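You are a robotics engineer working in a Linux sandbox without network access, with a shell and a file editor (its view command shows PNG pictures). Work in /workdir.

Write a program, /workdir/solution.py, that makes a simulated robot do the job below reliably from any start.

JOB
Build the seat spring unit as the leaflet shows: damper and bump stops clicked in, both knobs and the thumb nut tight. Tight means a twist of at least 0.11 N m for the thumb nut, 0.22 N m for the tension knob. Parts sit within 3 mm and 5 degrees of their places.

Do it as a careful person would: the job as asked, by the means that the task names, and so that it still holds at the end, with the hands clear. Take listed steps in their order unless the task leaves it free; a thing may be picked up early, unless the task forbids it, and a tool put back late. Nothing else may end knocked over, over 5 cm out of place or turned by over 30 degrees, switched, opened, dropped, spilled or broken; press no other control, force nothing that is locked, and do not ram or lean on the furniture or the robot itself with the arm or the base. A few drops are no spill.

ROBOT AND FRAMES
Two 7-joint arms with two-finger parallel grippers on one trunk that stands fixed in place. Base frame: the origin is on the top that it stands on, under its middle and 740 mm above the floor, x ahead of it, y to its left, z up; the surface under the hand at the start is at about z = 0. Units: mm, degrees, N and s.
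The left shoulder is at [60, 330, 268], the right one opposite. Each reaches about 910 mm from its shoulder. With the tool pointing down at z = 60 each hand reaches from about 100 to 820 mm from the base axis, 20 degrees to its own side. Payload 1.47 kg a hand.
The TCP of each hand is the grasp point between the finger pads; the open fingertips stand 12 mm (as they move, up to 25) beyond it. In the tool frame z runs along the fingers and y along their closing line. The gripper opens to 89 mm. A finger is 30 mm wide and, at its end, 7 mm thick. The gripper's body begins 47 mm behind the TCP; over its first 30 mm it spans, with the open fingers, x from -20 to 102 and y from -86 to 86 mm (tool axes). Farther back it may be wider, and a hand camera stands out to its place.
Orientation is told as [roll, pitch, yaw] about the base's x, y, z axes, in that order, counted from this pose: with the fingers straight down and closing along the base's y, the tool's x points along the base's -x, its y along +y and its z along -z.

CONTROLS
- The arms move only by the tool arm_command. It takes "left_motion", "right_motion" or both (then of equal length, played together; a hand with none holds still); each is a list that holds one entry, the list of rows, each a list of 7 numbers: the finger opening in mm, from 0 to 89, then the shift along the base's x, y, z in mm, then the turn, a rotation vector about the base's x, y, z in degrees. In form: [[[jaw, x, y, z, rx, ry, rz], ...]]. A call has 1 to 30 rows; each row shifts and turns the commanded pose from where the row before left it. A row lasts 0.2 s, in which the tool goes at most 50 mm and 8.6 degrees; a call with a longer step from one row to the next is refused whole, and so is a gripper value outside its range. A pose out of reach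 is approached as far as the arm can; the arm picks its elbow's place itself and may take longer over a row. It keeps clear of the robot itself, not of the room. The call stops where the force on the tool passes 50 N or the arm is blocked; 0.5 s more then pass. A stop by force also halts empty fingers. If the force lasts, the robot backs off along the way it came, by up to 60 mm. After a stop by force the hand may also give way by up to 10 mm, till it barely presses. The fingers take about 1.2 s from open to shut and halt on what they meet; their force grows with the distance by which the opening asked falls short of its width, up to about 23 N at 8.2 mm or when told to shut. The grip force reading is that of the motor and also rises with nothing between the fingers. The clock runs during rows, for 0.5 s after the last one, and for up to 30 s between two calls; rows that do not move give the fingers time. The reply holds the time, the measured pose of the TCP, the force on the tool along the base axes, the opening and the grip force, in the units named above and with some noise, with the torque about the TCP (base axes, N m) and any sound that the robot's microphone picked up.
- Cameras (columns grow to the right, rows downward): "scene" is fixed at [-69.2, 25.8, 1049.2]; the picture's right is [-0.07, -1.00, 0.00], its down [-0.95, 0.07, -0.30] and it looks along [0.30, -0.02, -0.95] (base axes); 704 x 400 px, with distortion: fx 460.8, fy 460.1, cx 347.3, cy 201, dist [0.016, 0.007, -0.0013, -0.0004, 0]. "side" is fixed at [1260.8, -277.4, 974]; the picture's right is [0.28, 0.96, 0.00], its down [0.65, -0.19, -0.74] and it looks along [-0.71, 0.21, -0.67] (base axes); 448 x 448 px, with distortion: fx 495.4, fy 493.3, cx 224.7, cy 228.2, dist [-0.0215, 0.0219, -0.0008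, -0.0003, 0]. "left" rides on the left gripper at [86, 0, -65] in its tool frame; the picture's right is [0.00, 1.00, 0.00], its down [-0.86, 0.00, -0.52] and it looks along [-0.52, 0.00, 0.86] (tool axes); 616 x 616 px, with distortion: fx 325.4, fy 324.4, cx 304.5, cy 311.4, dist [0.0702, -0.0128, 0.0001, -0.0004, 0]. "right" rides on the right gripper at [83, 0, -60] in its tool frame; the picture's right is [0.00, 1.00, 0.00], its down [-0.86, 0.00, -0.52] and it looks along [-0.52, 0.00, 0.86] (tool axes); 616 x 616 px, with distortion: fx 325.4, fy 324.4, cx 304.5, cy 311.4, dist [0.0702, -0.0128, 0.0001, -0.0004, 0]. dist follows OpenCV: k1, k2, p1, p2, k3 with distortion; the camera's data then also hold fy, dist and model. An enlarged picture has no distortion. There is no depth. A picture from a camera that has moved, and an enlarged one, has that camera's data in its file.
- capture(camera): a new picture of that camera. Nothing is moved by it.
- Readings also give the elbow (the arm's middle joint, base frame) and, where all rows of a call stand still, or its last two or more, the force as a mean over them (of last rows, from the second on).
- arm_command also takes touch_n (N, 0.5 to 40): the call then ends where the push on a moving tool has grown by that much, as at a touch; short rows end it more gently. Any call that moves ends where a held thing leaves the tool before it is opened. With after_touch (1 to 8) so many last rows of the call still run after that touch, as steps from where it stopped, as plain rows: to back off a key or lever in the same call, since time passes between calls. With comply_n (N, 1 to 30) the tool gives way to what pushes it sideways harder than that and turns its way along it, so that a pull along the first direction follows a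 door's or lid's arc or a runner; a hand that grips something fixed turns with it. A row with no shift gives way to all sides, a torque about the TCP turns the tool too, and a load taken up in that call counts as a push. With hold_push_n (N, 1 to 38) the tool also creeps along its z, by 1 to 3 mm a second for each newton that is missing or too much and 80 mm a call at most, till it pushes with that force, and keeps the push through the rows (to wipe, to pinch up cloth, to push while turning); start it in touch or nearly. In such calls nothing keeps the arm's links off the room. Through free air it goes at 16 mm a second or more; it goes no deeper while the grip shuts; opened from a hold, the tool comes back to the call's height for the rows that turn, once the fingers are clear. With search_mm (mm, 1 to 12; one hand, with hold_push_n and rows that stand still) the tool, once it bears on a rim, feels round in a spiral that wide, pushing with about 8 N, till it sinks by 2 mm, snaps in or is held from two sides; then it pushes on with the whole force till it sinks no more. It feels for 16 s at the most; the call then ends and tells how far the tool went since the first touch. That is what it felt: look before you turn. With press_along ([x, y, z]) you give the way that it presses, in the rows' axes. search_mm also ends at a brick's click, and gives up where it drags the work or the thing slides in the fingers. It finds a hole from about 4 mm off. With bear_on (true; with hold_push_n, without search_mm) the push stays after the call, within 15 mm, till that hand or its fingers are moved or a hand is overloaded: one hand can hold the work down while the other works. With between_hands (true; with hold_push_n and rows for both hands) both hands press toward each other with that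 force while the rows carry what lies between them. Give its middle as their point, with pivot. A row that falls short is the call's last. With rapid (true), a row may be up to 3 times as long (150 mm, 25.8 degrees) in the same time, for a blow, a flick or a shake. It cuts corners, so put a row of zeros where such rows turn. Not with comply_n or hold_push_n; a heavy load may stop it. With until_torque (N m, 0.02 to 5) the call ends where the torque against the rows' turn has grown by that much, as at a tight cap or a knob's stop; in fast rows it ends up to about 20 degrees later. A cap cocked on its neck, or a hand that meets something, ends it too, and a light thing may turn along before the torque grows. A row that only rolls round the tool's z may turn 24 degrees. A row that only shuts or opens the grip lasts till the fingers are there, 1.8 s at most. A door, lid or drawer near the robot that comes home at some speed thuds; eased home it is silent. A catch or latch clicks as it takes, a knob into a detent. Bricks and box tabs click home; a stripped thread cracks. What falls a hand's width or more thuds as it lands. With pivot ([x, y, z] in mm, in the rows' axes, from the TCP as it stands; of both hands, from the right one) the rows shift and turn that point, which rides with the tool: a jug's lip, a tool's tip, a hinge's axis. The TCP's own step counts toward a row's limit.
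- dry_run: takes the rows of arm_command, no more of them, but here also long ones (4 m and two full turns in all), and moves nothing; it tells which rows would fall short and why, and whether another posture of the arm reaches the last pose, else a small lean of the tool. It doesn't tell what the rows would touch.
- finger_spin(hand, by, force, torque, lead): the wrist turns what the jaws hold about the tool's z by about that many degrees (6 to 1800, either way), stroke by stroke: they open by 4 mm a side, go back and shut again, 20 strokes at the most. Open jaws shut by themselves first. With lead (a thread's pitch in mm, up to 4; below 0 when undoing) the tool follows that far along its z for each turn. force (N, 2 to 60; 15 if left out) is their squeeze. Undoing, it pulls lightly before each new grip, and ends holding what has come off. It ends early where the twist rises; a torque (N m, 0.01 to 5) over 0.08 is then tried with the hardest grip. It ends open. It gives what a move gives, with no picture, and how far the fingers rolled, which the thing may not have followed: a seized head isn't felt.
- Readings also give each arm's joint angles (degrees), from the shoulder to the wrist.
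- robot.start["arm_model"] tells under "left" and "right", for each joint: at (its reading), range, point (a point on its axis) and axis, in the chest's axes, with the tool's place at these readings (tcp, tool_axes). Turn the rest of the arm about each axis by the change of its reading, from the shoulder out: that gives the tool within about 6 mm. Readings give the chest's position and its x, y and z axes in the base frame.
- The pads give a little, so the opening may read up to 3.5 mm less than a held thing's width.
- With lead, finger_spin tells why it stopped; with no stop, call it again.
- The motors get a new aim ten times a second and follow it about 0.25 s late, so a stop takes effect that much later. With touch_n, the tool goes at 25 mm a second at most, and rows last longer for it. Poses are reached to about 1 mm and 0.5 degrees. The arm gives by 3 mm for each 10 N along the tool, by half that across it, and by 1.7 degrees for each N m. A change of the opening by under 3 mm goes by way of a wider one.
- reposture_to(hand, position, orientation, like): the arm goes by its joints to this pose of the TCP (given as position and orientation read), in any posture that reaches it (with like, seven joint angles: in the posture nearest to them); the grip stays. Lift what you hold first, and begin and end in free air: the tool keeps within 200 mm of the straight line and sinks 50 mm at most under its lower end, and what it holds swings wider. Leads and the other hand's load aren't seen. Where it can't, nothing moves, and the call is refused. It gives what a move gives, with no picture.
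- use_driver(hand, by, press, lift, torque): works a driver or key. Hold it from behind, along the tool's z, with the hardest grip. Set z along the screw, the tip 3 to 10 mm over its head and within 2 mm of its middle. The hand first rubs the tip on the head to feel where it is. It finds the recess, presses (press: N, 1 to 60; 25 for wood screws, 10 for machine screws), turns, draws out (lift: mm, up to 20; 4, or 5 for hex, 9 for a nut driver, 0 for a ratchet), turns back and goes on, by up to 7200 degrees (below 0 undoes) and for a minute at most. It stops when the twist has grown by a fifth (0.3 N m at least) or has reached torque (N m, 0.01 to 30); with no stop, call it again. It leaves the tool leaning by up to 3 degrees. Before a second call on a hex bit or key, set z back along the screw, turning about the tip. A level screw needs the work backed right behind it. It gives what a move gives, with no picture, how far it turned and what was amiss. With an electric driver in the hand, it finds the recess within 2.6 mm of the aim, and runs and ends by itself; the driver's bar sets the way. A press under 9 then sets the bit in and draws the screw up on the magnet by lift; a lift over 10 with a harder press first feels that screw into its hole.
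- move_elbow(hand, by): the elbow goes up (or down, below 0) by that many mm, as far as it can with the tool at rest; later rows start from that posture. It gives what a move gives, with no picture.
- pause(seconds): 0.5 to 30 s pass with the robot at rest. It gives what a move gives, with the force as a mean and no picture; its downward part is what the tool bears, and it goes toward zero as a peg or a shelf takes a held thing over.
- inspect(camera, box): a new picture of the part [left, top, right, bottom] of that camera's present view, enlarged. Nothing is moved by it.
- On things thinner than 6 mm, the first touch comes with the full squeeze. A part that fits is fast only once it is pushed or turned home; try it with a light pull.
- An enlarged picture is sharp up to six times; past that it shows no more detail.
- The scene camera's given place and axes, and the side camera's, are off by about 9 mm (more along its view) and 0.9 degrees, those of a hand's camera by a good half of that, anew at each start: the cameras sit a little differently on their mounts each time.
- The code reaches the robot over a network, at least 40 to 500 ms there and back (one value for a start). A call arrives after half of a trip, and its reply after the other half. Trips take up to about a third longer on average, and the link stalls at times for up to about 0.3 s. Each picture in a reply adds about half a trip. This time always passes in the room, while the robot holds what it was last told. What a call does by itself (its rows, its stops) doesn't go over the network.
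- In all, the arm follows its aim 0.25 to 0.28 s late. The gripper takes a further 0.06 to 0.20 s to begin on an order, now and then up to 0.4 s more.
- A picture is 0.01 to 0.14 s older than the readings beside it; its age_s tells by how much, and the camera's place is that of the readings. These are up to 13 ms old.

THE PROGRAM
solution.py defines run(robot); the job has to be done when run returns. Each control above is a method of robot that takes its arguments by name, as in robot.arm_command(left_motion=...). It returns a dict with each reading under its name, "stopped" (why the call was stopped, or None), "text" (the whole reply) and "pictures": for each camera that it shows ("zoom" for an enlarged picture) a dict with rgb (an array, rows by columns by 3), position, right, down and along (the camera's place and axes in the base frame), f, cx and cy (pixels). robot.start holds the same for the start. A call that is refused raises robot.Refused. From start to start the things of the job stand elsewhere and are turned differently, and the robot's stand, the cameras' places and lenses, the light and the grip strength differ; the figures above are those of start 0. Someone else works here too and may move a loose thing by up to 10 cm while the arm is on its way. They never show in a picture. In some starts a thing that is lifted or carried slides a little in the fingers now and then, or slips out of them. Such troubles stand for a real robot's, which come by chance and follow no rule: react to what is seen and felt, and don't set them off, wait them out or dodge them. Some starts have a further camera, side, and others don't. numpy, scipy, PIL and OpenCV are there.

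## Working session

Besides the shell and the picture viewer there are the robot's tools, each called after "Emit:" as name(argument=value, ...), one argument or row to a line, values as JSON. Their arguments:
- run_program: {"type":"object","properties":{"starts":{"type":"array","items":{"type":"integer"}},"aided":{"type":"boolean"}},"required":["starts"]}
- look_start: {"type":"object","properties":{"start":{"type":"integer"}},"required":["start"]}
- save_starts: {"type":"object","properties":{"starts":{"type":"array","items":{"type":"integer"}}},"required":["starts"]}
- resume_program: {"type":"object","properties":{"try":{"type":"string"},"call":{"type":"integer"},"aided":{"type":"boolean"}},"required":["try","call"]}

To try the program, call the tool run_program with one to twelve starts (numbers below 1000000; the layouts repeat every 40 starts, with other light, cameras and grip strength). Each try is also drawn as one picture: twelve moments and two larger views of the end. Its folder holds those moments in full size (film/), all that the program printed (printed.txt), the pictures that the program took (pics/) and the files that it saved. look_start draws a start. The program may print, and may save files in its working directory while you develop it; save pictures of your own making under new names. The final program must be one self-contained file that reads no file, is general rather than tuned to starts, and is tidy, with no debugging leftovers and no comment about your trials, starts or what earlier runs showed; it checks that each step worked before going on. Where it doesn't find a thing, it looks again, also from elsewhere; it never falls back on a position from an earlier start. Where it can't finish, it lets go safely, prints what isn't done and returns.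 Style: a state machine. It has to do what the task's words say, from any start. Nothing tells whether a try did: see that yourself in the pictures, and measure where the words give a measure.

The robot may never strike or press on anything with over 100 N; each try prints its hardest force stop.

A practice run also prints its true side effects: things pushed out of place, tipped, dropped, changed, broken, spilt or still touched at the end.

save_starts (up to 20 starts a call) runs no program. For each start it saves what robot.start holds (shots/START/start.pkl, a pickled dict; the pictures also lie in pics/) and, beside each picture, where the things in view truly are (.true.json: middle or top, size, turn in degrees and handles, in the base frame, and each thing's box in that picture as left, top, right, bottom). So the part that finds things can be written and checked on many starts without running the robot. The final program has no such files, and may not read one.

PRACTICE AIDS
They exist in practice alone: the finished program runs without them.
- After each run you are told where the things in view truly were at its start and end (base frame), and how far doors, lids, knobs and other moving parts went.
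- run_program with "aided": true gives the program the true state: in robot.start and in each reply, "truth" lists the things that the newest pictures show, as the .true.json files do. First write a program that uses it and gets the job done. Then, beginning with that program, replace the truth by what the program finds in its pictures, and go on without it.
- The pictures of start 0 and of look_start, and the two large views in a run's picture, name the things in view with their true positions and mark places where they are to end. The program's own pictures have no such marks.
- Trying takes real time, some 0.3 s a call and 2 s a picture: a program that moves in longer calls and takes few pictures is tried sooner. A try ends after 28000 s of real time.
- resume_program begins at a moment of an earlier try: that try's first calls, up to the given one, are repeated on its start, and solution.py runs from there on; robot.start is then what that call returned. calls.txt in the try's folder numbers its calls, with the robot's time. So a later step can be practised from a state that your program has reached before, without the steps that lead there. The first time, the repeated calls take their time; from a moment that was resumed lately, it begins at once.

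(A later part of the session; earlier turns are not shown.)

```bash
cd /workdir; cat src/e_arm.py
```

```text
# ---------------------------------------------------------------- the arms

WIDE = 89


def finger_tip(width):
    """How far the fingertips stand beyond the TCP at this opening."""
    return np.sqrt(55 ** 2 - (width / 2 - 9.5) ** 2) - 30


def finger_spheres(width):
    """Spheres (x, y, z, radius) that fill the fingers, in the tool's frame."""
    tip, half = finger_tip(width), width / 2
    one = [(x, half + 3.5, tip - back, 3.5) for x in (-12, -6, 0, 6, 12) for back in (3.5, 8.5)]
    one += [(x, half + 7, tip - back, 7) for x in (-9, 0, 9) for back in (17, 26, 35)]
    return np.r_[one, np.multiply(one, [1, -1, 1, 1])]


def hand_spheres(width):
    """Spheres that fill the hand behind the fingers."""
    knuckle = [np.interp(width, (0, 45, WIDE), column) for column in ((53, 73, 88), (-38, -51, -70))]
    link = np.linspace((width / 2 + 11, finger_tip(width) - 44), np.subtract(knuckle, (12, 0)), 3)
    link = np.r_[link, np.linspace(link[-1], (40, -100), 3)[1:]]
    spheres = [(x, side * y, z, 12) for x in (-6, 6) for side in (-1, 1) for y, z in link]
    spheres += [(0, y, -57, 10) for y in (-28, -14, 0, 14, 28)]
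    spheres += [(x, y, -52, 6) for x in (-16, 16) for y in range(-32, 33, 8)]
    spheres += [(19, y, -76, 12) for y in (-10, 10)]
    spheres += [(0, y, z, r) for y in (-24, 0, 24) for z, r in ((-80, 26), (-110, 31), (-140, 36))]
    spheres += [(0, 0, -175, 44), (-44, 0, -95, 19), (-44, 0, -112, 19)]
    return np.array(spheres)


def placed(poses, spheres):
    """The centres of the spheres for each of the poses."""
    return spheres[:, :3] @ poses[:, :3, :3].transpose(0, 2, 1) + poses[:, None, :3, 3]


class Chain:
    """The kinematics of one arm, worked out for many postures at once; joint angles are in radians."""

    def __init__(self, model, chest, side):
        self.side, self.rest, self.limits = side, np.radians(model["at"]), np.radians(model["range"])
        self.points, self.axes = apply(chest, model["point"]), unit(np.array(model["axis"])) @ chest[:3, :3].T
        self.tool = chest @ frame(model["tcp"], model["tool_axes"])
        self.shoulder, self.crosses = self.points[1], np.cross(np.eye(3), self.axes[:, None])

    def forward(self, joints):
        """The tool's poses, and a point and the axis of each joint."""
        frames, points, axes = np.tile(np.eye(4), (len(joints), 1, 1)), [], []
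        angles = (joints - self.rest).T[..., None, None]
        for point, axis, cross, angle in zip(self.points, self.axes, self.crosses, angles):
            points.append(frames[:, :3, :3] @ point + frames[:, :3, 3])
            axes.append(frames[:, :3, :3] @ axis)
            frames[:, :3, :3] = frames[:, :3, :3] @ (
                np.eye(3) + np.sin(angle) * cross + (1 - np.cos(angle)) * (cross @ cross))
            frames[:, :3, 3] = points[-1] - frames[:, :3, :3] @ point
        return frames @ self.tool, np.stack(points, 1), np.stack(axes, 1)

    def tool_at(self, posture):
        return self.forward(posture[None])[0][0]

    def solve(self, poses, seed=None):
        """Postures with the elbow up for the tool poses, and whether each is reached with room to spare."""
        if seed is None:
            out = poses[:, :3, 3] - 200 * poses[:, :3, 2] - self.shoulder
            azimuth = np.arctan2(out[:, 1], out[:, 0])
            yaw = np.arctan2(-poses[:, 1, 0] - poses[:, 0, 1], poses[:, 1, 1] - poses[:, 0, 0])
            seed = np.tile(np.radians([0, 0, 0, 110, 0, 70, 0.0]), (len(poses), 1))
            seed[:, 0] = -self.side * azimuth
            seed[:, 6] = wrap(self.side * (yaw - azimuth) - np.pi, 2 * np.pi)
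        joints = np.array(np.broadcast_to(seed, (len(poses), 7)))
        miss, busy = np.zeros(len(poses)), np.arange(len(poses))
        for _ in range(25):
            tools, points, axes = self.forward(joints[busy])
            turn = Rotation.from_matrix(poses[busy, :3, :3] @ tools[:, :3, :3].transpose(0, 2, 1)).as_rotvec()
            error = np.c_[(poses[busy, :3, 3] - tools[:, :3, 3]) / 300, turn, -0.03 * joints[busy, 2]]
            slopes = np.concatenate([np.cross(axes, tools[:, None, :3, 3] - points) / 300, axes,
                                     np.zeros((len(busy), 7, 1)) + 0.03 * np.eye(7)[:, 2:3]], 2)
            step = np.linalg.solve(slopes @ slopes.transpose(0, 2, 1) + 2e-4 * np.eye(7), slopes @ error[..., None])
            size = abs(step).max(1)
            joints[busy] = np.clip(joints[busy] + step[..., 0] * np.minimum(1, 0.4 / (size + 1e-9)), *self.limits.T)
            miss[busy] = 300 * np.linalg.norm(error[:, :6], axis=1)
            busy = busy[size[:, 0] > 1e-3]
            if not len(busy):
                break
        return joints, (miss < 1) & (self.spare(joints) > 8) & (self.stretch(joints) < 647.5)

    def spare(self, joints):
        """How many degrees the nearest joint is from the end of its range; those of the elbow count double."""
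        left = np.minimum(joints - self.limits[:, 0], self.limits[:, 1] - joints)
        return np.degrees(left * [1, 1, 1, 2, 1, 1, 1]).min(1)

    def stretch(self, joints):
        """The distance of the wrist from the shoulder."""
        return np.linalg.norm(self.forward(joints)[1][:, 5] - self.shoulder, axis=1)

    def spheres(self, joints):
        """The centres and radii of spheres that fill the arm from the elbow to the hand."""
        tools, points, axes = self.forward(joints)
        elbow, wrist, flange = points[:, 3], points[:, 5], tools[:, :3, 3] - 225 * tools[:, :3, 2]
        forearm = [elbow + share * (wrist - elbow) for share in (0.25, 0.5, 0.75)]
        return np.stack([elbow, *forearm, wrist, flange], 1), np.array([75, 70, 62, 62, 66, 52.0])


class Arm:
    """One arm with its hand and camera. It moves clear of the things that it is told of."""

    def __init__(self, robot, name, things):
        start = robot.start
        chest = frame(start["chest position"], start["chest axes"])
        self.robot, self.name, self.things, self.side = robot, name, things, 1 if name == "left" else -1
        self.chain = Chain(start["arm_model"][name], chest, self.side)
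        self.column = Thing("arm's foot", COLUMN, pose(self.chain.shoulder * [1, 1, 0]))
        things.append(self.column)
        self.other, self.load, self.hold, self.jaw, self.clicked = None, None, None, WIDE, False
        self.read(start)
        picture = start["pictures"][name]
        camera = frame(picture["position"], [picture[axis] for axis in ("right", "down", "along")])
        self.aim, self.mount, self.white = self.pose, inverse(self.pose) @ camera, np.ones(3)
        self.parked, self.keep_out, self.barred, self.poor_holds = False, self.outline(), [], []
        self.ground = None  # the outline of the part of the table on which the things stood at first

    def read(self, reply):
        roll, pitch, yaw = reply[f"{self.name}_orientation"]
        self.pose = tool_pose(reply[f"{self.name}_position"], yaw, pitch, roll)
        self.joints = np.radians(reply[f"{self.name}_joint angles"])
        self.width, self.text, self.stopped = reply[f"{self.name}_width"], reply["text"], reply["stopped"]
        heard = str(reply.get("heard"))
        self.clicked = (self.clicked or "snap" in heard) and "pop" not in heard
        if self.load:
            self.load.pose = self.pose @ self.hold

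    def call(self, control, **arguments):
        try:
            self.read(getattr(self.robot, control)(**arguments))
        except self.robot.Refused as refusal:
            raise Declined(f"{control} was refused: {refusal}") from refusal
        if self.load and (self.width < 8 or "left the tool" in str(self.stopped)):
            self.load = None
            raise Slipped("the part slipped out of the fingers")

    # Moving

    def rows(self, goal, step=40, turn=7):
        """Rows that take the aim straight to the goal."""
        shift, rotation = goal[:3, 3] - self.aim[:3, 3], turn_between(self.aim, goal)
        count = int(np.ceil(max(np.linalg.norm(shift) / step, np.linalg.norm(rotation) / turn, 1e-6)))
        return [[float(self.jaw), *(shift / count).tolist(), *(rotation / count).tolist()]] * count

    def still(self, count):
        return [[float(self.jaw)] + [0.0] * 6] * count

    def play(self, rows, **options):
        """Plays the rows; tells whether they all ran."""
        for first in range(0, len(rows), 30):
            self.call("arm_command", **{f"{self.name}_motion": [rows[first:first + 30]]}, **options)
            if self.stopped:
                break
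        return not self.stopped

    def glide(self, goal, step=40, **options):
        """Goes straight to the goal; tells whether it got there without a stop."""
        arrived = self.play(self.rows(goal, step) + self.still(1), **options)
        near = np.linalg.norm(goal[:3, 3] - self.pose[:3, 3]) < 4
        if arrived and not near and "out of reach" in self.text:
            self.barred.append(self.joints)
            arrived = False
        self.aim = goal if arrived and near else self.pose
        return arrived

    def settle(self, axes=(1, 1, 0)):
        """Makes up for what the tool, or its load, is off its aim; the arm takes its aims in whole millimetres."""
        point = self.hold[:3, 3] if self.load else np.zeros(3)
        for _ in range(2):
            miss = np.clip(apply(self.aim, point) - apply(self.pose, point), -6, 6) * axes
            if abs(miss).max() > 0.7:
                self.play([[float(self.jaw), *np.round(miss).tolist(), 0.0, 0.0, 0.0]] + self.still(2))

    def lift(self, by, step=40, **options):
        """Goes straight up, or down; tells whether it got there without a stop."""
        return self.glide(shifted(self.aim, (self.pose[2, 3] + by - self.aim[2, 3]) * Z), step, **options)

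    def feels_hold(self):
        """Whether the load stays where it is against a light pull."""
        self.lift(0)
        return not self.lift(4, 1, touch_n=4)

    def grip(self, jaw):
        if jaw != self.jaw:
            self.jaw = jaw
            self.play(self.still(2))

    def hand(self, jaw):
        """Spheres that fill the whole hand with its camera, with a margin behind the fingers."""
        camera = apply(self.mount, -13 * Z)
        stalk = np.c_[np.linspace(camera, (36, 0, -128), 4), (23, 14, 14, 14)]
        return np.r_[finger_spheres(jaw), np.r_[hand_spheres(jaw), stalk] + (0, 0, 0, 2)]

    def lowest(self, tools, jaw):
        """The height of the hand's lowest point for each of the tool poses."""
        hand = self.hand(jaw)
        return (placed(tools, hand)[..., 2] - hand[:, 3]).min(1)

    def room(self, joints, jaw, things=None, limit=30):
        """For each posture, how far the arm and the hand keep from the things and from the other arm."""
        things = [thing for thing in (self.things if things is None else things) if thing is not self.load]
        tools, hand = self.chain.forward(joints)[0], self.hand(jaw)
        centres, (links, girths) = placed(tools, hand), self.chain.spheres(joints)
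        gap = np.minimum(clearance(things, centres, hand[:, 3], limit),
                         clearance([thing for thing in things if thing is not self.column], links, girths, limit))
        gap = np.minimum(gap, (links[..., 2] - girths).min(1))
        gap = np.minimum(gap, (flat_distance(links, POLE.middle) - girths).min(1) - 68)
        for arm in (self, self.other):
            gap = np.minimum(gap, (flat_distance(centres, arm.chain.shoulder) - hand[:, 3]).min(1) - 78)
        centres, radii = np.concatenate([centres, links], 1), np.r_[hand[:, 3], girths]
        for centre, radius in zip(*self.other.keep_out):
            gap = np.minimum(gap, (np.linalg.norm(centres - centre, axis=2) - radii).min(1) - radius)
        return gap

    def outline(self):
        """A few spheres round this arm as it stands, with the margin that the robot keeps from itself."""
        centres, radii = self.chain.spheres(self.joints[None])
        more = [(centres[0, 0] + self.chain.shoulder) / 2, *apply(self.pose, [(0, 0, -30), (25, 0, -110)])]
        foot = self.chain.shoulder - np.outer((0, 60, 120), Z)
        return np.r_[centres[0], more, foot], np.r_[radii, 80, 70, 95, 100, 100, 100] + 25

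    def raised(self, joints, height):
        """A posture near the given one with the TCP at least this high, or None."""
        tool = self.chain.tool_at(joints)
        if tool[2, 3] >= height:
            return joints
        out = (tool[:3, 3] - self.chain.shoulder) * [1, 1, 0]
        pulls = (0, -60, -120, -180) if np.linalg.norm(out) > 260 else (120, 180, 60, 0)
        tries = np.array([shifted(tool, pull * unit(out) + (height - tool[2, 3]) * Z) for pull in pulls])
        postures, fine = self.chain.solve(tries, joints)
        return postures[fine.argmax()] if fine.any() else None

    def margins(self, joints):
        """For each posture, how far the arm and its load keep from everything, and how high they are."""
        gap, tools = self.room(joints, self.jaw), self.chain.forward(joints)[0]
        low = self.lowest(tools, self.jaw)
        if self.load:
            points = placed(tools @ self.hold, self.load.shape.spheres)
            gap = np.minimum(gap, clearance([t for t in self.things if t is not self.load], points, np.ones(1)))
            low = np.minimum(low, points[..., 2].min(1))
        return gap, low

    def passable(self, path, margin):
        """Whether the postures keep so far from everything, and high, but for the two ends."""
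        steps = np.linalg.norm(np.diff(placed(self.chain.forward(path)[0], 80 * np.eye(3)), axis=0), axis=2).max(1)
        gone = np.r_[0, np.cumsum(steps)]

        def enough(values, slope, plenty):
            ramp = np.minimum(values[0] + slope * gone, values[-1] + slope * (gone[-1] - gone))
            return (values >= np.minimum(ramp - 10 * slope - 1, plenty)).all()

        gap, low = self.margins(path)
        return enough(gap, 0.15, margin) and enough(low, 0.3, 90)

    def sidesteps(self, joints):
        """Postures near the given one that have the most room round them."""
        steps = [(*aside, up) for far in (50, 120) for aside in circle(far, count=8) for up in (0, 50, 130)]
        tool = self.chain.tool_at(joints)
        postures, fine = self.chain.solve(np.array([shifted(tool, step) for step in steps]), joints)
        room = np.min([self.margins(joints + share * (postures - joints))[0] for share in (0.2, 0.4, 0.7, 1)], 0)
        return postures[fine][np.argsort(-room[fine])[:8]]

    def ways(self, goal):
        """Gives lists of postures by which the arm might get to the goal posture, the lowest and plainest first."""
        lifted = [[self.raised(end, height) for end in (self.joints, goal)] for height in (0, 170, 230, 300, 370, 430)]
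        lifted = [pair for pair in lifted if pair[0] is not None and pair[1] is not None]
        yield from lifted
        detours, fine = self.chain.solve(np.array([self.around(azimuth, reach, 400) for azimuth in (0, -30, 35)
                                                   for reach in (420, 300)]))
        for detour, (first, last) in itertools.product(detours[fine], lifted):
            yield first, np.r_[detour[:6], (first[6] + last[6]) / 2], last
        for detour in detours[fine][:4:2]:
            for first in self.sidesteps(self.joints):
                yield first, np.r_[detour[:6], first[6]], lifted[-1][1]
            for last in self.sidesteps(goal):
                yield lifted[-1][0], np.r_[detour[:6], last[6]], last

    def route(self, goal, margin=22):
        """Postures that lead to the goal posture and keep so far from everything, or None."""
        for way in self.ways(goal):
            hops, path = [], []
            for a, b in itertools.pairwise([self.joints, *way, goal]):
                sweep = np.degrees(abs(b - a) * [1, 1, 1, 1, 0.6, 0.6, 0.4]).max()
                hops += list(np.linspace(a, b, int(np.ceil(sweep / 70)) + 1)[1:])
                path += list(np.linspace(a, b, int(sweep / 1.5) + 2))
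            if self.passable(np.array(path), margin):
                return hops
        return None

    def swing(self, goal, joints=None):
        """Goes to the goal through free air, once the other arm is out of the way."""
        self.other.park()
        self.travel(goal, joints)

    def travel(self, goal, joints=None):
        if joints is None:
            (joints,), (fine,) = self.chain.solve(goal[None])
            if not fine:
                raise Declined(f"out of the {self.name} arm's reach")
        hops = self.route(joints)
        hops = self.route(joints, 8) if hops is None else hops
        if hops is None:
            self.barred.append(joints)
            raise Declined(f"no free way for the {self.name} arm")
        self.parked = False
        for k, hop in enumerate(hops):
            self.hop(goal if k == len(hops) - 1 else self.chain.tool_at(hop), hop)

    def hop(self, tool, joints):
        """Goes to the posture by the joints; where the robot declines that, in a straight line if that is free."""
        angles = Rotation.from_matrix(tool[:3, :3] * [-1, 1, -1]).as_euler("xyz", degrees=True)
        try:
            self.call("reposture_to", hand=self.name, position=tool[:3, 3].tolist(), orientation=angles.tolist(),
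                      like=np.degrees(joints).tolist())
            self.aim = self.pose if self.stopped else tool
        except Declined:
            note("declined", tool[:3, 3], np.degrees(joints))
            self.barred.append(joints)
            shares = np.linspace(0, 1, 40)
            line = np.array([blend(self.pose, tool, share) for share in shares])
            postures, fine = self.chain.solve(line, self.joints + shares[:, None] * (joints - self.joints))
            if not (fine[1:].all() and self.passable(postures, 10) and self.glide(tool) and self.aim is tool):
                raise
        if self.stopped:
            raise Trouble(f"the {self.name} arm was stopped: {self.stopped}")

    def around(self, azimuth, reach, height, pitch=0.0):
        """A tool pose told from the shoulder, with the azimuth counted toward the arm's own side."""
        place = self.chain.shoulder * [1, 1, 0] + apply(pose(turn=self.side * azimuth * Z), [reach, 0, height])
        return tool_pose(place, self.side * (azimuth + 90), pitch)

    def park(self):
        """Takes the arm out of the other one's way."""
        if not self.parked:
            self.travel(self.around(75, 420, 520))
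            self.parked, self.keep_out = True, self.outline()

    def strain(self, joints):
        """A cost for postures near the end of a joint's range or of the arm's reach, or near the robot's own body."""
        cost = np.maximum(40 - self.chain.spare(joints), 0) / 20 + np.maximum(self.chain.stretch(joints) - 615, 0) / 15
        links, girths = self.chain.spheres(joints)
        hand = self.hand(0)[-16:]
        centres = np.concatenate([links, placed(self.chain.forward(joints)[0], hand)], 1)
        for axis, least in ((self.other.chain.shoulder, 160), (POLE.middle, 85)):
            gaps = flat_distance(centres, axis) - np.r_[girths, hand[:, 3]]
            cost += np.maximum(least - gaps.min(1), 0) / 5
        for barred in self.barred:
            cost += np.maximum(12 - np.degrees(abs(joints - barred)[:, :4]).max(1), 0)
        return cost

    def distrust(self, hold):
        """A cost for holds like those with which this arm has just had trouble."""
        changes = [abs(hold - poor) for poor in self.poor_holds]
        return sum(2 * (change[:3, :3].max() < 0.2) + (change.max() < 2) for change in changes)

    def ease(self, tools):
        """The least strain with which the arm gets to one of the tool poses."""
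        joints, fine = self.chain.solve(tools)
        return self.strain(joints)[fine].min(initial=np.inf)

    # Looking

    def viewpoint(self, point, distance, screens, yaw=None):
        """A free pose that sees the point past the screens, with its posture and its cost; or None."""
        tries = np.array(list(itertools.product(range(0, 360, 20), (-30, -15, 0, 15, 30, 45), (1, 1.3, 1.7))))
        tools = np.array([tool_pose((0, 0, 0), turn, lean) for turn, lean, _ in tries])
        cameras = tools @ self.mount
        eyes = point - cameras[:, :3, 2] * distance * tries[:, 2:]
        tools[:, :3, 3] = eyes - cameras[:, :3, 3]
        joints, fine = self.chain.solve(tools)
        cost = self.strain(joints) + abs(tries[:, 1]) / 20 + 3 * (tries[:, 2] - 1)
        cost += abs(joints - self.joints).sum(1) / 4 if yaw is None else abs(wrap(tries[:, 0] - yaw)) / 25
        fine &= (self.room(joints, self.jaw) > 25) & (self.lowest(tools, self.jaw) > 125) & (tools[:, 0, 3] > 60)
        queue = sorted((cost[k], k, False) for k in np.flatnonzero(fine))
        ring = point + np.c_[circle(12, count=6), np.zeros(6)]
        while queue:
            total, k, weighed = heapq.heappop(queue)
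            if not weighed:
                hidden = np.any([thing.hides(ring, eyes[k]) for thing in screens], 0).mean()
                heapq.heappush(queue, (total + 12 * hidden, k, True))
            elif self.route(joints[k]) is not None:
                return tools[k], joints[k], total
        return None

    def look(self, point=None, size=None):
        """A picture from the hand's camera; with a point, an enlarged one of so many mm round it."""
        if point is None:
            picture = self.robot.capture(camera=self.name)["pictures"][self.name]
        else:
            whole = self.robot.start["pictures"][self.name]
            local = apply(inverse(self.pose @ self.mount), point)
            middle = local[:2] / local[2] * whole["f"] + [whole["cx"], whole["cy"]]
            width = len(whole["rgb"])
            half = np.clip(size / 2 / local[2] * whole["f"], width / 12, width / 2)
            middle = np.clip(middle, half, width - half)
            box = np.round(np.r_[middle - half, middle + half]).astype(int).tolist()
            picture = self.robot.inspect(camera=self.name, box=box)["pictures"]["zoom"]
        return View(picture, self)
```

```bash
cd /workdir; cat src/f_find.py
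```

```text
# ---------------------------------------------------------------- finding things

CELL = 3
GRID = np.stack(np.meshgrid(np.arange(-120, 1104, CELL), np.arange(-950, 958, CELL)), -1).astype(float)
COARSE_GRID = cv2.resize(GRID, None, fx=0.25, fy=0.25, interpolation=cv2.INTER_AREA)


def level(x):
    """The pose of a thing that stands at x[0], x[1] on the table and is turned by x[2]."""
    return pose([x[0], x[1], 0], x[2] * Z)


def best_fit(fits):
    """Of pairs of a find and its score, the one that scores most; (None, 0) where there are none."""
    return max(fits, key=lambda pair: pair[1], default=(None, 0.0))


def on_grid(measure, height):
    """A smooth measure of the grid's points at this height."""
    coarse = measure(np.dstack([COARSE_GRID, np.full(COARSE_GRID.shape[:2], height)]))
    return cv2.resize(np.float32(coarse), GRID.shape[1::-1])


def from_above(view, layer, free, height):
    """A layer of the picture as it lies on the grid at this height, and where the view shows the grid."""
    pixels = on_grid(view.project, height)
    return [cv2.remap(image.astype(np.float32), pixels, None, cv2.INTER_LINEAR) for image in (layer, free)]


def stencil(weigh, reach, yaw):
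    """Weights on the grid's cells round a thing with this yaw; weigh(points) tells them in its own frame."""
    steps = np.arange(-(reach // CELL), reach // CELL + 1) * CELL
    points = np.stack(np.meshgrid(steps, steps, [0.0]), -1).reshape(-1, 3)
    return weigh(apply(pose(turn=-yaw * Z), points)).reshape(len(steps), -1).astype(np.float32)


def peaks(scores, yaws, count, apart):
    """The best few (score, x, y, yaw) from one score map for each yaw."""
    best, found = np.max(scores, 0), []
    for _ in range(count):
        cell = np.unravel_index(best.argmax(), best.shape)
        found.append((best[cell], *GRID[cell], yaws[np.argmax([score[cell] for score in scores])]))
        best[np.linalg.norm(GRID - GRID[cell], axis=2) < apart] = -np.inf
    return found


def base_pattern(points):
    """How bright the base looks from above: a dark plate with a bright ring between two labels."""
    x, y = abs(points[:, :2].T)
    bright = ((x < 35) & (abs(y - 38) < 6.5)) | (abs(np.hypot(x, y) - 16) < 3)
    pattern = np.where(bright, 2.0, np.where((x < 140) & (y < 50), -1, 1)) * ((x < 158) & (y < 68))
    return (pattern - pattern.sum() / (pattern != 0).sum() * (pattern != 0)) / abs(pattern).sum()


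def fit_base(view, guess, reach):
    """The base's pose in one view, with its height left free to take up the camera's error, and its support."""
    middle = apply(guess, PLATE_TOP * Z)
    outline = Outline(view, BASE, guess)
    if outline.share_seen < 0.5:
        return guess, 0.0
    guess = shifted(guess, view.on_level([view.project(middle) + outline.best_shift(reach)], PLATE_TOP)[0] - middle)
    x, support = align([view], BASE, lambda x, _: shifted(guess, x[:3]) @ pose(turn=x[3:]), [15, 15, 15, 0.6, 0.6, 3],
                       [10, 8, 6, 4, 3, 2, 1.5])
    return shifted(guess, x[:3]) @ pose(turn=x[3:]), support


def find_base(views):
    """The base's likeliest pose, or None."""
    yaws, found = np.arange(0, 180, 6), []
    stencils = [stencil(base_pattern, 172, yaw) for yaw in yaws]
    for view in views:
        brightness = np.log(view.rgb.mean(2) + 20)
        brightness = np.clip(brightness - np.median(brightness[view.free()]), -0.6, 0.4)
        plan, seen = from_above(view, brightness, view.free(), PLATE_TOP)
        for _, *x in peaks([cv2.filter2D(plan * seen, -1, weights) for weights in stencils], yaws, 2, 60):
            found.append((level(x), fit_base(view, level(x), 6)[1]))
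    place, support = best_fit(found)
    return place if support > 0.5 else None


def table_colour(views, base):
    """The colour of the table round the base, with green as 1."""
    corners = apply(base, np.c_[plate(330, 150, 50), np.zeros(8)])
    ring, colours = np.vstack([np.linspace(a, b, 15) for a, b in zip(corners, np.roll(corners, 1, 0))]), []
    for view in views:
        pixels = view.project(ring)
        colours += list(np.exp(view.sample(pixels, 2))[view.shows(pixels) & ~view.behind_hand(ring)] - 40)
    return np.median([colour / colour[1] for colour in colours], 0)


def calibrate(arm, views, base):
    """Corrects the arm's camera mount and colour from its views of the base; gives the base's pose."""
    fits = [(view, *fit_base(view, base, 25)) for view in views if view.arm is arm]
    fits = [(view, place) for view, place, support in fits if support > 0.45]
    if not fits:
        return base
    views, places = zip(*fits)
    slopes = np.vstack([np.c_[np.eye(3, 2), -view.pose[:3, :3]] for view in views] + [0.15 * np.eye(3, 5, 2)])
    misses = np.concatenate([place[:3, 3] - base[:3, 3] for place in places] + [np.zeros(3)])
    coarse = np.linalg.lstsq(slopes, misses, rcond=None)[0]
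    turn = np.median([wrap(bearing(place[:, 0]) - bearing(base[:, 0])) for place in places])
    mount = arm.mount = arm.mount @ pose(coarse[2:])

    def model(x, view):
        return view.pose @ inverse(view.tool @ mount @ pose(x[3:6], x[6:9])) @ base @ level(x)

    x, _ = align(views, BASE, model, [5, 5, 1, 5, 5, 5, 0.6, 0.6, 0.6], [5, 4, 3, 2, 1.5, 1, 0.7],
                 start=np.r_[coarse[:2] @ base[:2, :2], turn, np.zeros(6)])
    note("calibrated", arm.name, len(views), _, (base @ level(x))[:3, 3], bearing((base @ level(x))[:, 0]))
    arm.mount = mount @ pose(x[3:6], x[6:9])
    arm.white = table_colour(views, base @ level(x))
    return base @ level(x)


def refit_base(view, base, unit_parts, things):
    """The base's pose in this view: near where it was or, if it does not fit there, wherever it has been pushed."""
    fixed = [thing for thing in things if thing not in unit_parts]

    def fit(guess, spread, reaches):
        riders = [Thing(t.name, t.shape, guess @ inverse(base) @ t.pose) for t in unit_parts if t.shape is not BASE]
        return refine([view], BASE, guess, fixed + riders, spread, reaches)

    place, support = fit(base, [2, 2, 0, 0, 0, 0.3], [3, 2, 1.2, 0.8])
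    if support < 0.8:
        farther = fit(base, [5, 5, 0, 0, 0, 2], [9, 7, 5, 3, 2, 1.2, 0.8])
        place, support = farther if farther[1] > support + 0.1 else (place, support)
    note("base support", support)
    if support > 0.5:
        return place
    guesses = [slid(view, BASE, base @ pose(turn=yaw * Z), fixed, reach)
               for yaw in range(-30, 31, 3) for reach in (25, 110)]
    guesses = sorted(guesses, key=lambda pair: -pair[1])[:5]
    place, support = best_fit(fit(guess, [6, 6, 0, 0, 0, 3], [8, 5, 3, 2, 1.2, 0.8]) for guess, _ in guesses)
    return place if support > 0.6 else base


def leaflet_pose(base, x):
    """The leaflet's pose, told from the base: on which side, how far off, how far along and how much turned."""
    return base @ pose(turn=x[0] * Z) @ level(x[1:]) @ pose(turn=90 * X)


def find_leaflet(views, base):
    """The pose of the leaflet, which stands beside the base and faces it, or None."""
    corners = BOARD.solids[0].outline
    rim = np.vstack([line_points(a, b, 20) for a, b in zip(corners, np.roll(corners, -1, 0))])
    outward = rim[:, :1:-1] * [1, -1]
    bands = [apply(BOARD_IN_LEAFLET, np.c_[rim[:, :2] + out * outward, 0 * rim[:, 0]]) for out in (-7, 12, -50)]
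    pick = functools.partial(cv2.remap, map2=None, interpolation=cv2.INTER_NEAREST)

    def likeliest(*ranges):
        """Bright paper inside the rim and print farther in speak for a pose."""
        tries = np.array(list(itertools.product(*ranges)))
        places = np.array([leaflet_pose(base, x) for x in tries])
        points, total, count = [placed(places, band) for band in bands], 0, 0
        for view in views:
            grey, free = np.log(view.rgb.mean(2).astype(np.float32) + 20), np.float32(view.free())
            paper = cv2.blur(cv2.dilate(grey, np.ones((3, 3))), (3, 3))
            printed = cv2.blur(np.minimum(cv2.dilate(grey, np.ones((7, 7))) - grey, 0.4), (21, 21))
            inner, outer, deep = (np.float32(view.project(band)) for band in points)
            seen = pick(free, inner) * pick(free, outer)
            step = np.clip(pick(paper, inner) - pick(paper, outer), -0.25, 0.25)
            total, count = total + (seen * (step + pick(printed, deep))).sum(1), count + seen.sum(1)
        return tries[(total / (count + 40)).argmax()]

    side, *x = likeliest((90, -90), range(60, 260, 14), range(-200, 201, 25), range(-28, 29, 7))
    side, *x = likeliest([side], *(middle + step * np.arange(-4, 5) for middle, step in zip(x, (6, 10, 3))))
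    x, support = align(views, BOARD, lambda x, _: leaflet_pose(base, [side, *x]) @ BOARD_IN_LEAFLET, [10, 10, 4],
                       [14, 10, 7, 5, 3], start=np.array(x))
    return leaflet_pose(base, [side, *x]) if support > 0.3 else None


def colour_map(views, colour, height, things):
    """For each cell of the grid, how much the views show this colour there; steep, close views count most."""
    total = count = np.zeros(GRID.shape[:2], np.float32)
    for view in views:
        free, weight = view.free(things), on_grid(view.worth, 0) ** 5
        layer, seen = from_above(view, view.coloured(colour) & free, free, height)
        total, count = total + weight * layer, count + weight * seen
    return total / np.maximum(count, 0.3 ** 5)


def spots(views, shape, colour, things, yaws=(0,), count=6):
    """Where patches of this colour lie that are about as large as the shape, as (score, x, y, yaw)."""
    height = shape.high[2] if colour == "white" else min(0.6 * shape.high[2], 40)

    def weigh(points):
        gap = np.min([shape.distance(points + z * Z, 15) for z in np.linspace(1, shape.high[2] - 1, 5)], 0)
        inside, ring = gap < 0.5, (gap > 5) & (gap < 14) & (np.linalg.norm(points, axis=1) > shape.high[1])
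        return inside / inside.sum() - 0.7 * ring / ring.sum()

    layer = colour_map(views, colour, height, things)
    scores = [cv2.filter2D(layer, -1, stencil(weigh, np.hypot(*shape.high[:2]) + 15, yaw)) for yaw in yaws]
    return [spot for spot in peaks(scores, yaws, count, shape.high[1] + 10) if spot[0] > 0.1]


def overlap(views, shape, place, colour, things):
    """How well the shape covers the patch of this colour that it lies on, from 0 to 1."""
    both = bare = beside = 0.0
    points, middle = apply(place, shape.spheres[::3, :3]), apply(place, shape.middle)
    higher = [Thing(thing.name, piece, thing.pose) for thing in things for piece in thing.shape.pieces
              if apply(thing.pose, piece.corners)[:, 2].max() > middle[2] + 2]
    for view in views:
        scale = view.scale(middle)
        inside, patch = view.silhouette(shape, place), view.coloured(colour)
        around = (cv2.dilate(inside, np.ones((int(20 * scale) + 1,) * 2)) > inside) & view.free(things)
        front = [thing for thing in higher if thing.hides(points, view.eye).any()]
        inside = (inside > 0) & view.free(front)
        both += (inside & patch).sum() / scale ** 2
        bare += (inside & ~patch).sum() / scale ** 2
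        beside += (around & patch).sum() / scale ** 2
    share = 0.4 if colour == "white" else 0.6 if shape is DAMPER.shape else 1  # of the thing that shows its colour
    return both / (max(both, share * (both + bare), 200) + beside)


def resting(kind, place, tilt, heading, floor=0.0):
    """The pose of a part that lies on the floor with its core over the place and its top toward the heading."""
    turn = pose(turn=heading * Z) @ pose(turn=tilt * Y) @ pose(turn=30 * (kind is KNOB) * Z)  # a knob lies on two lobes
    lowest = min(apply(turn, hull)[:, 2].min() for hull in kind.shape.hulls)
    return shifted(turn, np.r_[place[:2] - apply(turn, kind.core)[:2], floor - lowest])


def refine(views, shape, place, things, spread, reaches):
    """Fits the pose: shifts along the base's axes and turns about them, round the shape's middle."""
    middle = apply(place, shape.middle)

    def model(x, _=None):
        return pose(middle + x[:3], x[3:]) @ shifted(place, -middle)

    x, support = align(views, shape, model, np.maximum(spread, 1e-3), reaches, things)
    return model(x), support


def slid(view, shape, place, things, reach):
    """Slides the shape over the table to where its outline fits the view best; gives the pose and the contrast."""
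    middle, outline = apply(place, shape.middle), Outline(view, shape, place, things)
    if len(outline.points) < 12:
        return place, 0.0
    shift = outline.best_shift(reach)
    contrast = outline.contrast((outline.pixels + shift)[:, None], 0.6 * outline.scale).mean()
    return shifted(place, view.on_level([view.project(middle) + shift], middle[2])[0] - middle), contrast


def showing(views, point, things, count=3):
    """The best few views that show the point."""
    ranked = sorted(views, key=lambda view: -view.worth(point))
    return list(itertools.islice((view for view in ranked if view.sees(point[None], things)[0]), count))


def judged(views, kind, place, things, spread, reaches=(4, 3, 2, 1.2, 0.8)):
    """A part's fitted pose, and how well its edges and its colour bear that out, from 0 to 1."""
    place, support = refine(views, kind.shape, place, things, spread, reaches)
    return place, np.sqrt(support * overlap(views, kind.shape, place, kind.colour, things))


def shelves(things):
    """Those of the things on which a part may lie, each with the height of its flat top."""
    flat = [thing for thing in things if thing.shape in (BASE, RACK, REST, BRACKET.shape)]
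    flat += [Thing("post", POST_END, thing.pose @ pose(x * X))
             for thing in flat if thing.shape is BASE for x in (0, *POSTS)]
    return [(thing, apply(thing.pose, thing.shape.solids[0].high[2] * Z)[2]) for thing in flat]


def floors_at(place, things):
    """The heights on which a part near this place may lie."""
    under = [top for thing, top in shelves(things)
             if clearance([thing], np.array([[[*place[:2], top - 2]]]), np.zeros(1))[0] < 3.9]
    return [floor for floor in (0, *under) if abs(floor + 10 - place[2]) < 50]


def may_rest(kind, place, things, give):
    """Whether a part at this pose bears on something and is sunk into nothing, to within so much."""
    solid = [thing for thing in things if thing.kind or thing.shape in ((BASE,) if kind is DAMPER else (BASE, RACK))]
    points, radii = placed(place[None], kind.shape.filling), kind.shape.filling[:, 3]
    sunk, gap = (min(clearance(some, points, radii, 12)[0], points[..., 2].min()) for some in (solid, things))
    return sunk > -give and gap < give + 2


def examine(views, kind, place, things, anyhow):
    """How a round part lies near this place, upright or anyhow: its pose and how well that fits."""
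    floors = floors_at(place, things) or [0]
    views = showing(views, np.r_[place[:2], min(0.8 * kind.shape.high[2], 40) + max(floors)], things)
    tries = []
    for floor, tilt in itertools.product(floors if views else (), (0, *kind.tilts) if anyhow else (0,)):
        for heading in range(0, 360, 20) if tilt % 180 else (0, 20, 40) if kind is KNOB else (0,):
            guess, contrast = slid(views[0], kind.shape, resting(kind, place, tilt, heading, floor), things, 14)
            if may_rest(kind, guess, things, 8):
                cover = overlap(views, kind.shape, guess, kind.colour, things)
                tries.append((contrast + cover + (tilt % 180 == 0) / 4, tilt, guess))
    found = []
    for _, tilt, guess in sorted(tries, key=lambda entry: -entry[0])[:10]:
        guess, score = judged(views, kind, guess, things, [4, 4, 0, 0, 0, 10 * (tilt % 180 > 0 or kind is KNOB)])
        found.append((guess, score - 0.03 * (tilt > 0)))
        if anyhow and len(views) > 1:
            guess, score = judged(views, kind, guess, things, [4, 4, 6, 10, 10, 10], (7, 5, 4, 3, 2, 1.2, 0.8))
            found.append((guess, score - 0.08))
    return best_fit(pair for pair in found if may_rest(kind, pair[0], things, 3))


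def examine_seated(views, part, things):
    """How high a part sits on its post or in its hole: its pose and how well that fits."""
    kind, found = part.kind, []
    spread = [0.5, 0.5, 4, 0, 0, 10 if kind is KNOB else 0.5 * (kind is BRACKET)]
    for height in (part.pose[2, 3], *np.arange(kind.height, kind.entry + 1, 7)):
        guess = shifted(part.pose, (height - part.pose[2, 3]) * Z)
        found.append(judged(views, kind, guess, things, spread, (5, 3, 2, 1.2, 0.8)))
        if found[0][1] > 0.75:
            break
    return max(found, key=lambda pair: pair[1] + 0.05 * (pair is found[0]))


def examine_bracket(views, place, things):
    """How the bracket lies near this pose, flat or tilted on its rest: its pose and how well that fits."""
    shape = BRACKET.shape
    views = showing(views, apply(place, shape.middle), things)
    if not views:
        return None, 0.0
    found = []
    for along, roll in itertools.product((0, -12, 12), (0, -20, 20)):
        guess = level([*apply(place, along * X)[:2], bearing(place[:, 0])]) @ pose(turn=roll * X)
        guess, _ = slid(views[0], shape, shifted(guess, (4 + abs(roll) / 3) * Z), things, 8)
        found.append(judged(views, BRACKET, guess, things, [6, 6, 5, 8, 8, 4], (8, 6, 4, 3, 2, 1.2)))
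    place, score = best_fit(found)
    if apply(place, shape.corners[::2])[:, 2].max() < 4:
        return judged(views, BRACKET, level([*place[:2, 3], bearing(place[:, 0])]), things, [3, 3, 0, 0, 0, 2])
    return place, score


def off_table(views, place, things):
    """Whether the views show the floor round this place rather than the table's grey."""
    ring = np.c_[np.r_[circle(40), circle(55)] + place[:2], np.zeros(64)]
    grey, floor, seen = 0, 0, 0
    for view in showing(views, np.r_[place[:2], 10], things):
        columns, rows = view.project(ring)[view.sees(ring, things)].astype(int).T
        _, saturation, value = (layer[rows, columns] for layer in view.hsv)
        grey += ((saturation < 0.07) & (abs(value - 0.9) < 0.35)).sum()
        floor += ((saturation > 0.08) & (saturation < 0.3) & (value > 0.4)).sum()
        seen += len(rows)
    return grey < 0.4 * seen or floor > 0.3 * seen


def find_furniture(views, name, shape, colour, things):
    """The rack or the bracket's rest, as a list of one thing or of none."""
    found = []
    for _, *x in spots(views, shape, colour, things, np.arange(0, 180, 5), 3):
        near = showing(views, level(x)[:3, 3] + 20 * Z, things)
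        place, support = refine(near, shape, level(x), things, [8, 8, 0, 0, 0, 5], [10, 7, 5, 3, 2])
        found.append((Thing(name, shape, place), np.sqrt(support * overlap(near, shape, place, colour, things))))
    thing, score = best_fit(found)
    return [thing] if score > 0.4 else []


def perches(views, kind, things):
    """Places on top of the things where the views show the colour of this kind of part."""
    found = []
    for thing, top in shelves(things):
        steps = [np.arange(low, high + 1, 6) for low, high in zip(thing.shape.low[:2], thing.shape.high[:2])]
        points = apply(thing.pose, np.stack(np.meshgrid(*steps, [0]), -1).reshape(-1, 3)) * [1, 1, 0] + (top + 10) * Z
        points = points[clearance(things, points[:, None], np.zeros(1)) > 6]
        total = count = np.zeros(len(points))
        for view in views if len(points) else ():
            weight = view.sees(points, things) * view.worth(points) ** 2
            columns, rows = np.clip(view.project(points), 0, view.size - 1).astype(int).T
            total, count = total + weight * view.coloured(kind.colour)[rows, columns], count + weight
        apart = np.linalg.norm(points - points[:, None], axis=2)
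        share = (apart < 13) @ (total / np.maximum(count, 0.1)) / 14
        for _ in range(3):
            if share.max(initial=0) > 0.4:
                found.append(points[share.argmax()])
                share = share * (apart[share.argmax()] > 30)
    return found


def find_parts(views, kind, count, things, blanks, least, fallen):
    """Up to so many loose parts of this kind that score no less than the least, none of them at the blank places.

    Parts that may have fallen are also looked for on top of other things.
    """
    alike = dict(white=(BASE, RACK), yellow=(REST,), orange=(REST,)).get(kind.colour, ())
    screens = [thing for thing in things if thing.shape in alike or thing.shape not in (BASE, RACK, REST)]
    yaws, most = (np.arange(0, 180, 5), 2) if kind is BRACKET else ((0,), 7)
    places, found = [np.array(x) for _, *x in spots(views, kind.shape, kind.colour, screens, yaws, most)], []
    for x in places + (perches(views, kind, things) if fallen and kind is not BRACKET else []):
        if x[0] < 15 or any(np.linalg.norm(blank[:2] - x[:2]) < 15 for blank in blanks):
            continue
        if kind is BRACKET:
            place, score = examine_bracket(views, level(x), things)
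        elif kind is DAMPER or floors_at(x, things) != [0] or not off_table(views, x, things):
            place, score = examine(views, kind, x, things, False)
            if (score > 0.12 or place is None) and score < 0.7 and sum(known > 0.7 for known, _ in found) < count:
                place, score = examine(views, kind, x, things, True)
        else:
            continue
        if score > least and all(np.linalg.norm(blank[:2] - apply(place, kind.core)[:2]) > 15 for blank in blanks):
            part = Thing(kind.name, kind.shape, place, kind)
            plain = score > (0.6 if kind is DAMPER else 0.73) and not fallen
            part.sure = plain and part.tilt < 3 and abs(place[2, 3]) < 2
            note("candidate", kind.name, part.middle, round(score, 2))
            found.append((score, part))
    parts = []
    for _, part in sorted(found, key=lambda pair: -pair[0]):
        if all(np.linalg.norm(part.middle - other.middle) > 1.5 * kind.shape.high[1] for other in parts):
            parts.append(part)
    return parts[:count]


def find_hold(view, kind, hold):
    """How the part really sits in the fingers, given how it was taken; and how well that is borne out."""
    pivot = (finger_tip(view.arm.width) - 6) * Z
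    swivels = kind is BRACKET and view.arm.width < 30  # held by a boss, it may turn about that
    boss = np.sign(apply(inverse(hold), pivot)[0]) * STOP_X * X

    def model(x, _=None):
        return view.tool @ pose(pivot + x[:3], x[3:6]) @ shifted(hold, -pivot) @ pose(boss, x[6] * Z) @ pose(-boss)

    def fit(spread, reaches, start=0.0):
        x, support = align([view], kind.shape, model, [*spread, 6 if swivels else 1e-3], reaches, start=start)
        return x, np.sqrt(support * overlap([view], kind.shape, model(x), kind.colour, [])) if swivels else support

    down = -view.tool[2, :3] * [1, 0, 1]
    x, support = fit([2, 0.7, 2, 1, 3, 1], [3, 2, 1.2, 0.8, 0.5])
    starts = itertools.product((0, 5, 11, 18), either_way(12, 25), either_way(12) if swivels else (0,))
    for slide, turn, twist in starts if support < 0.72 else ():
        other = fit([4, 0.7, 4, 1, 8, 1], [6, 4, 3, 2, 1.2, 0.8, 0.5], np.r_[slide * down, turn * Y, twist])
        x, support = best_fit([(x, support), other])
    sight = unit(pivot - view.arm.mount[:3, 3])  # the picture tells little about the place along this line
    x[:3] -= np.clip(x[0] / sight[0], -1, 1) * sight
    return inverse(view.tool) @ model(x), support
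```

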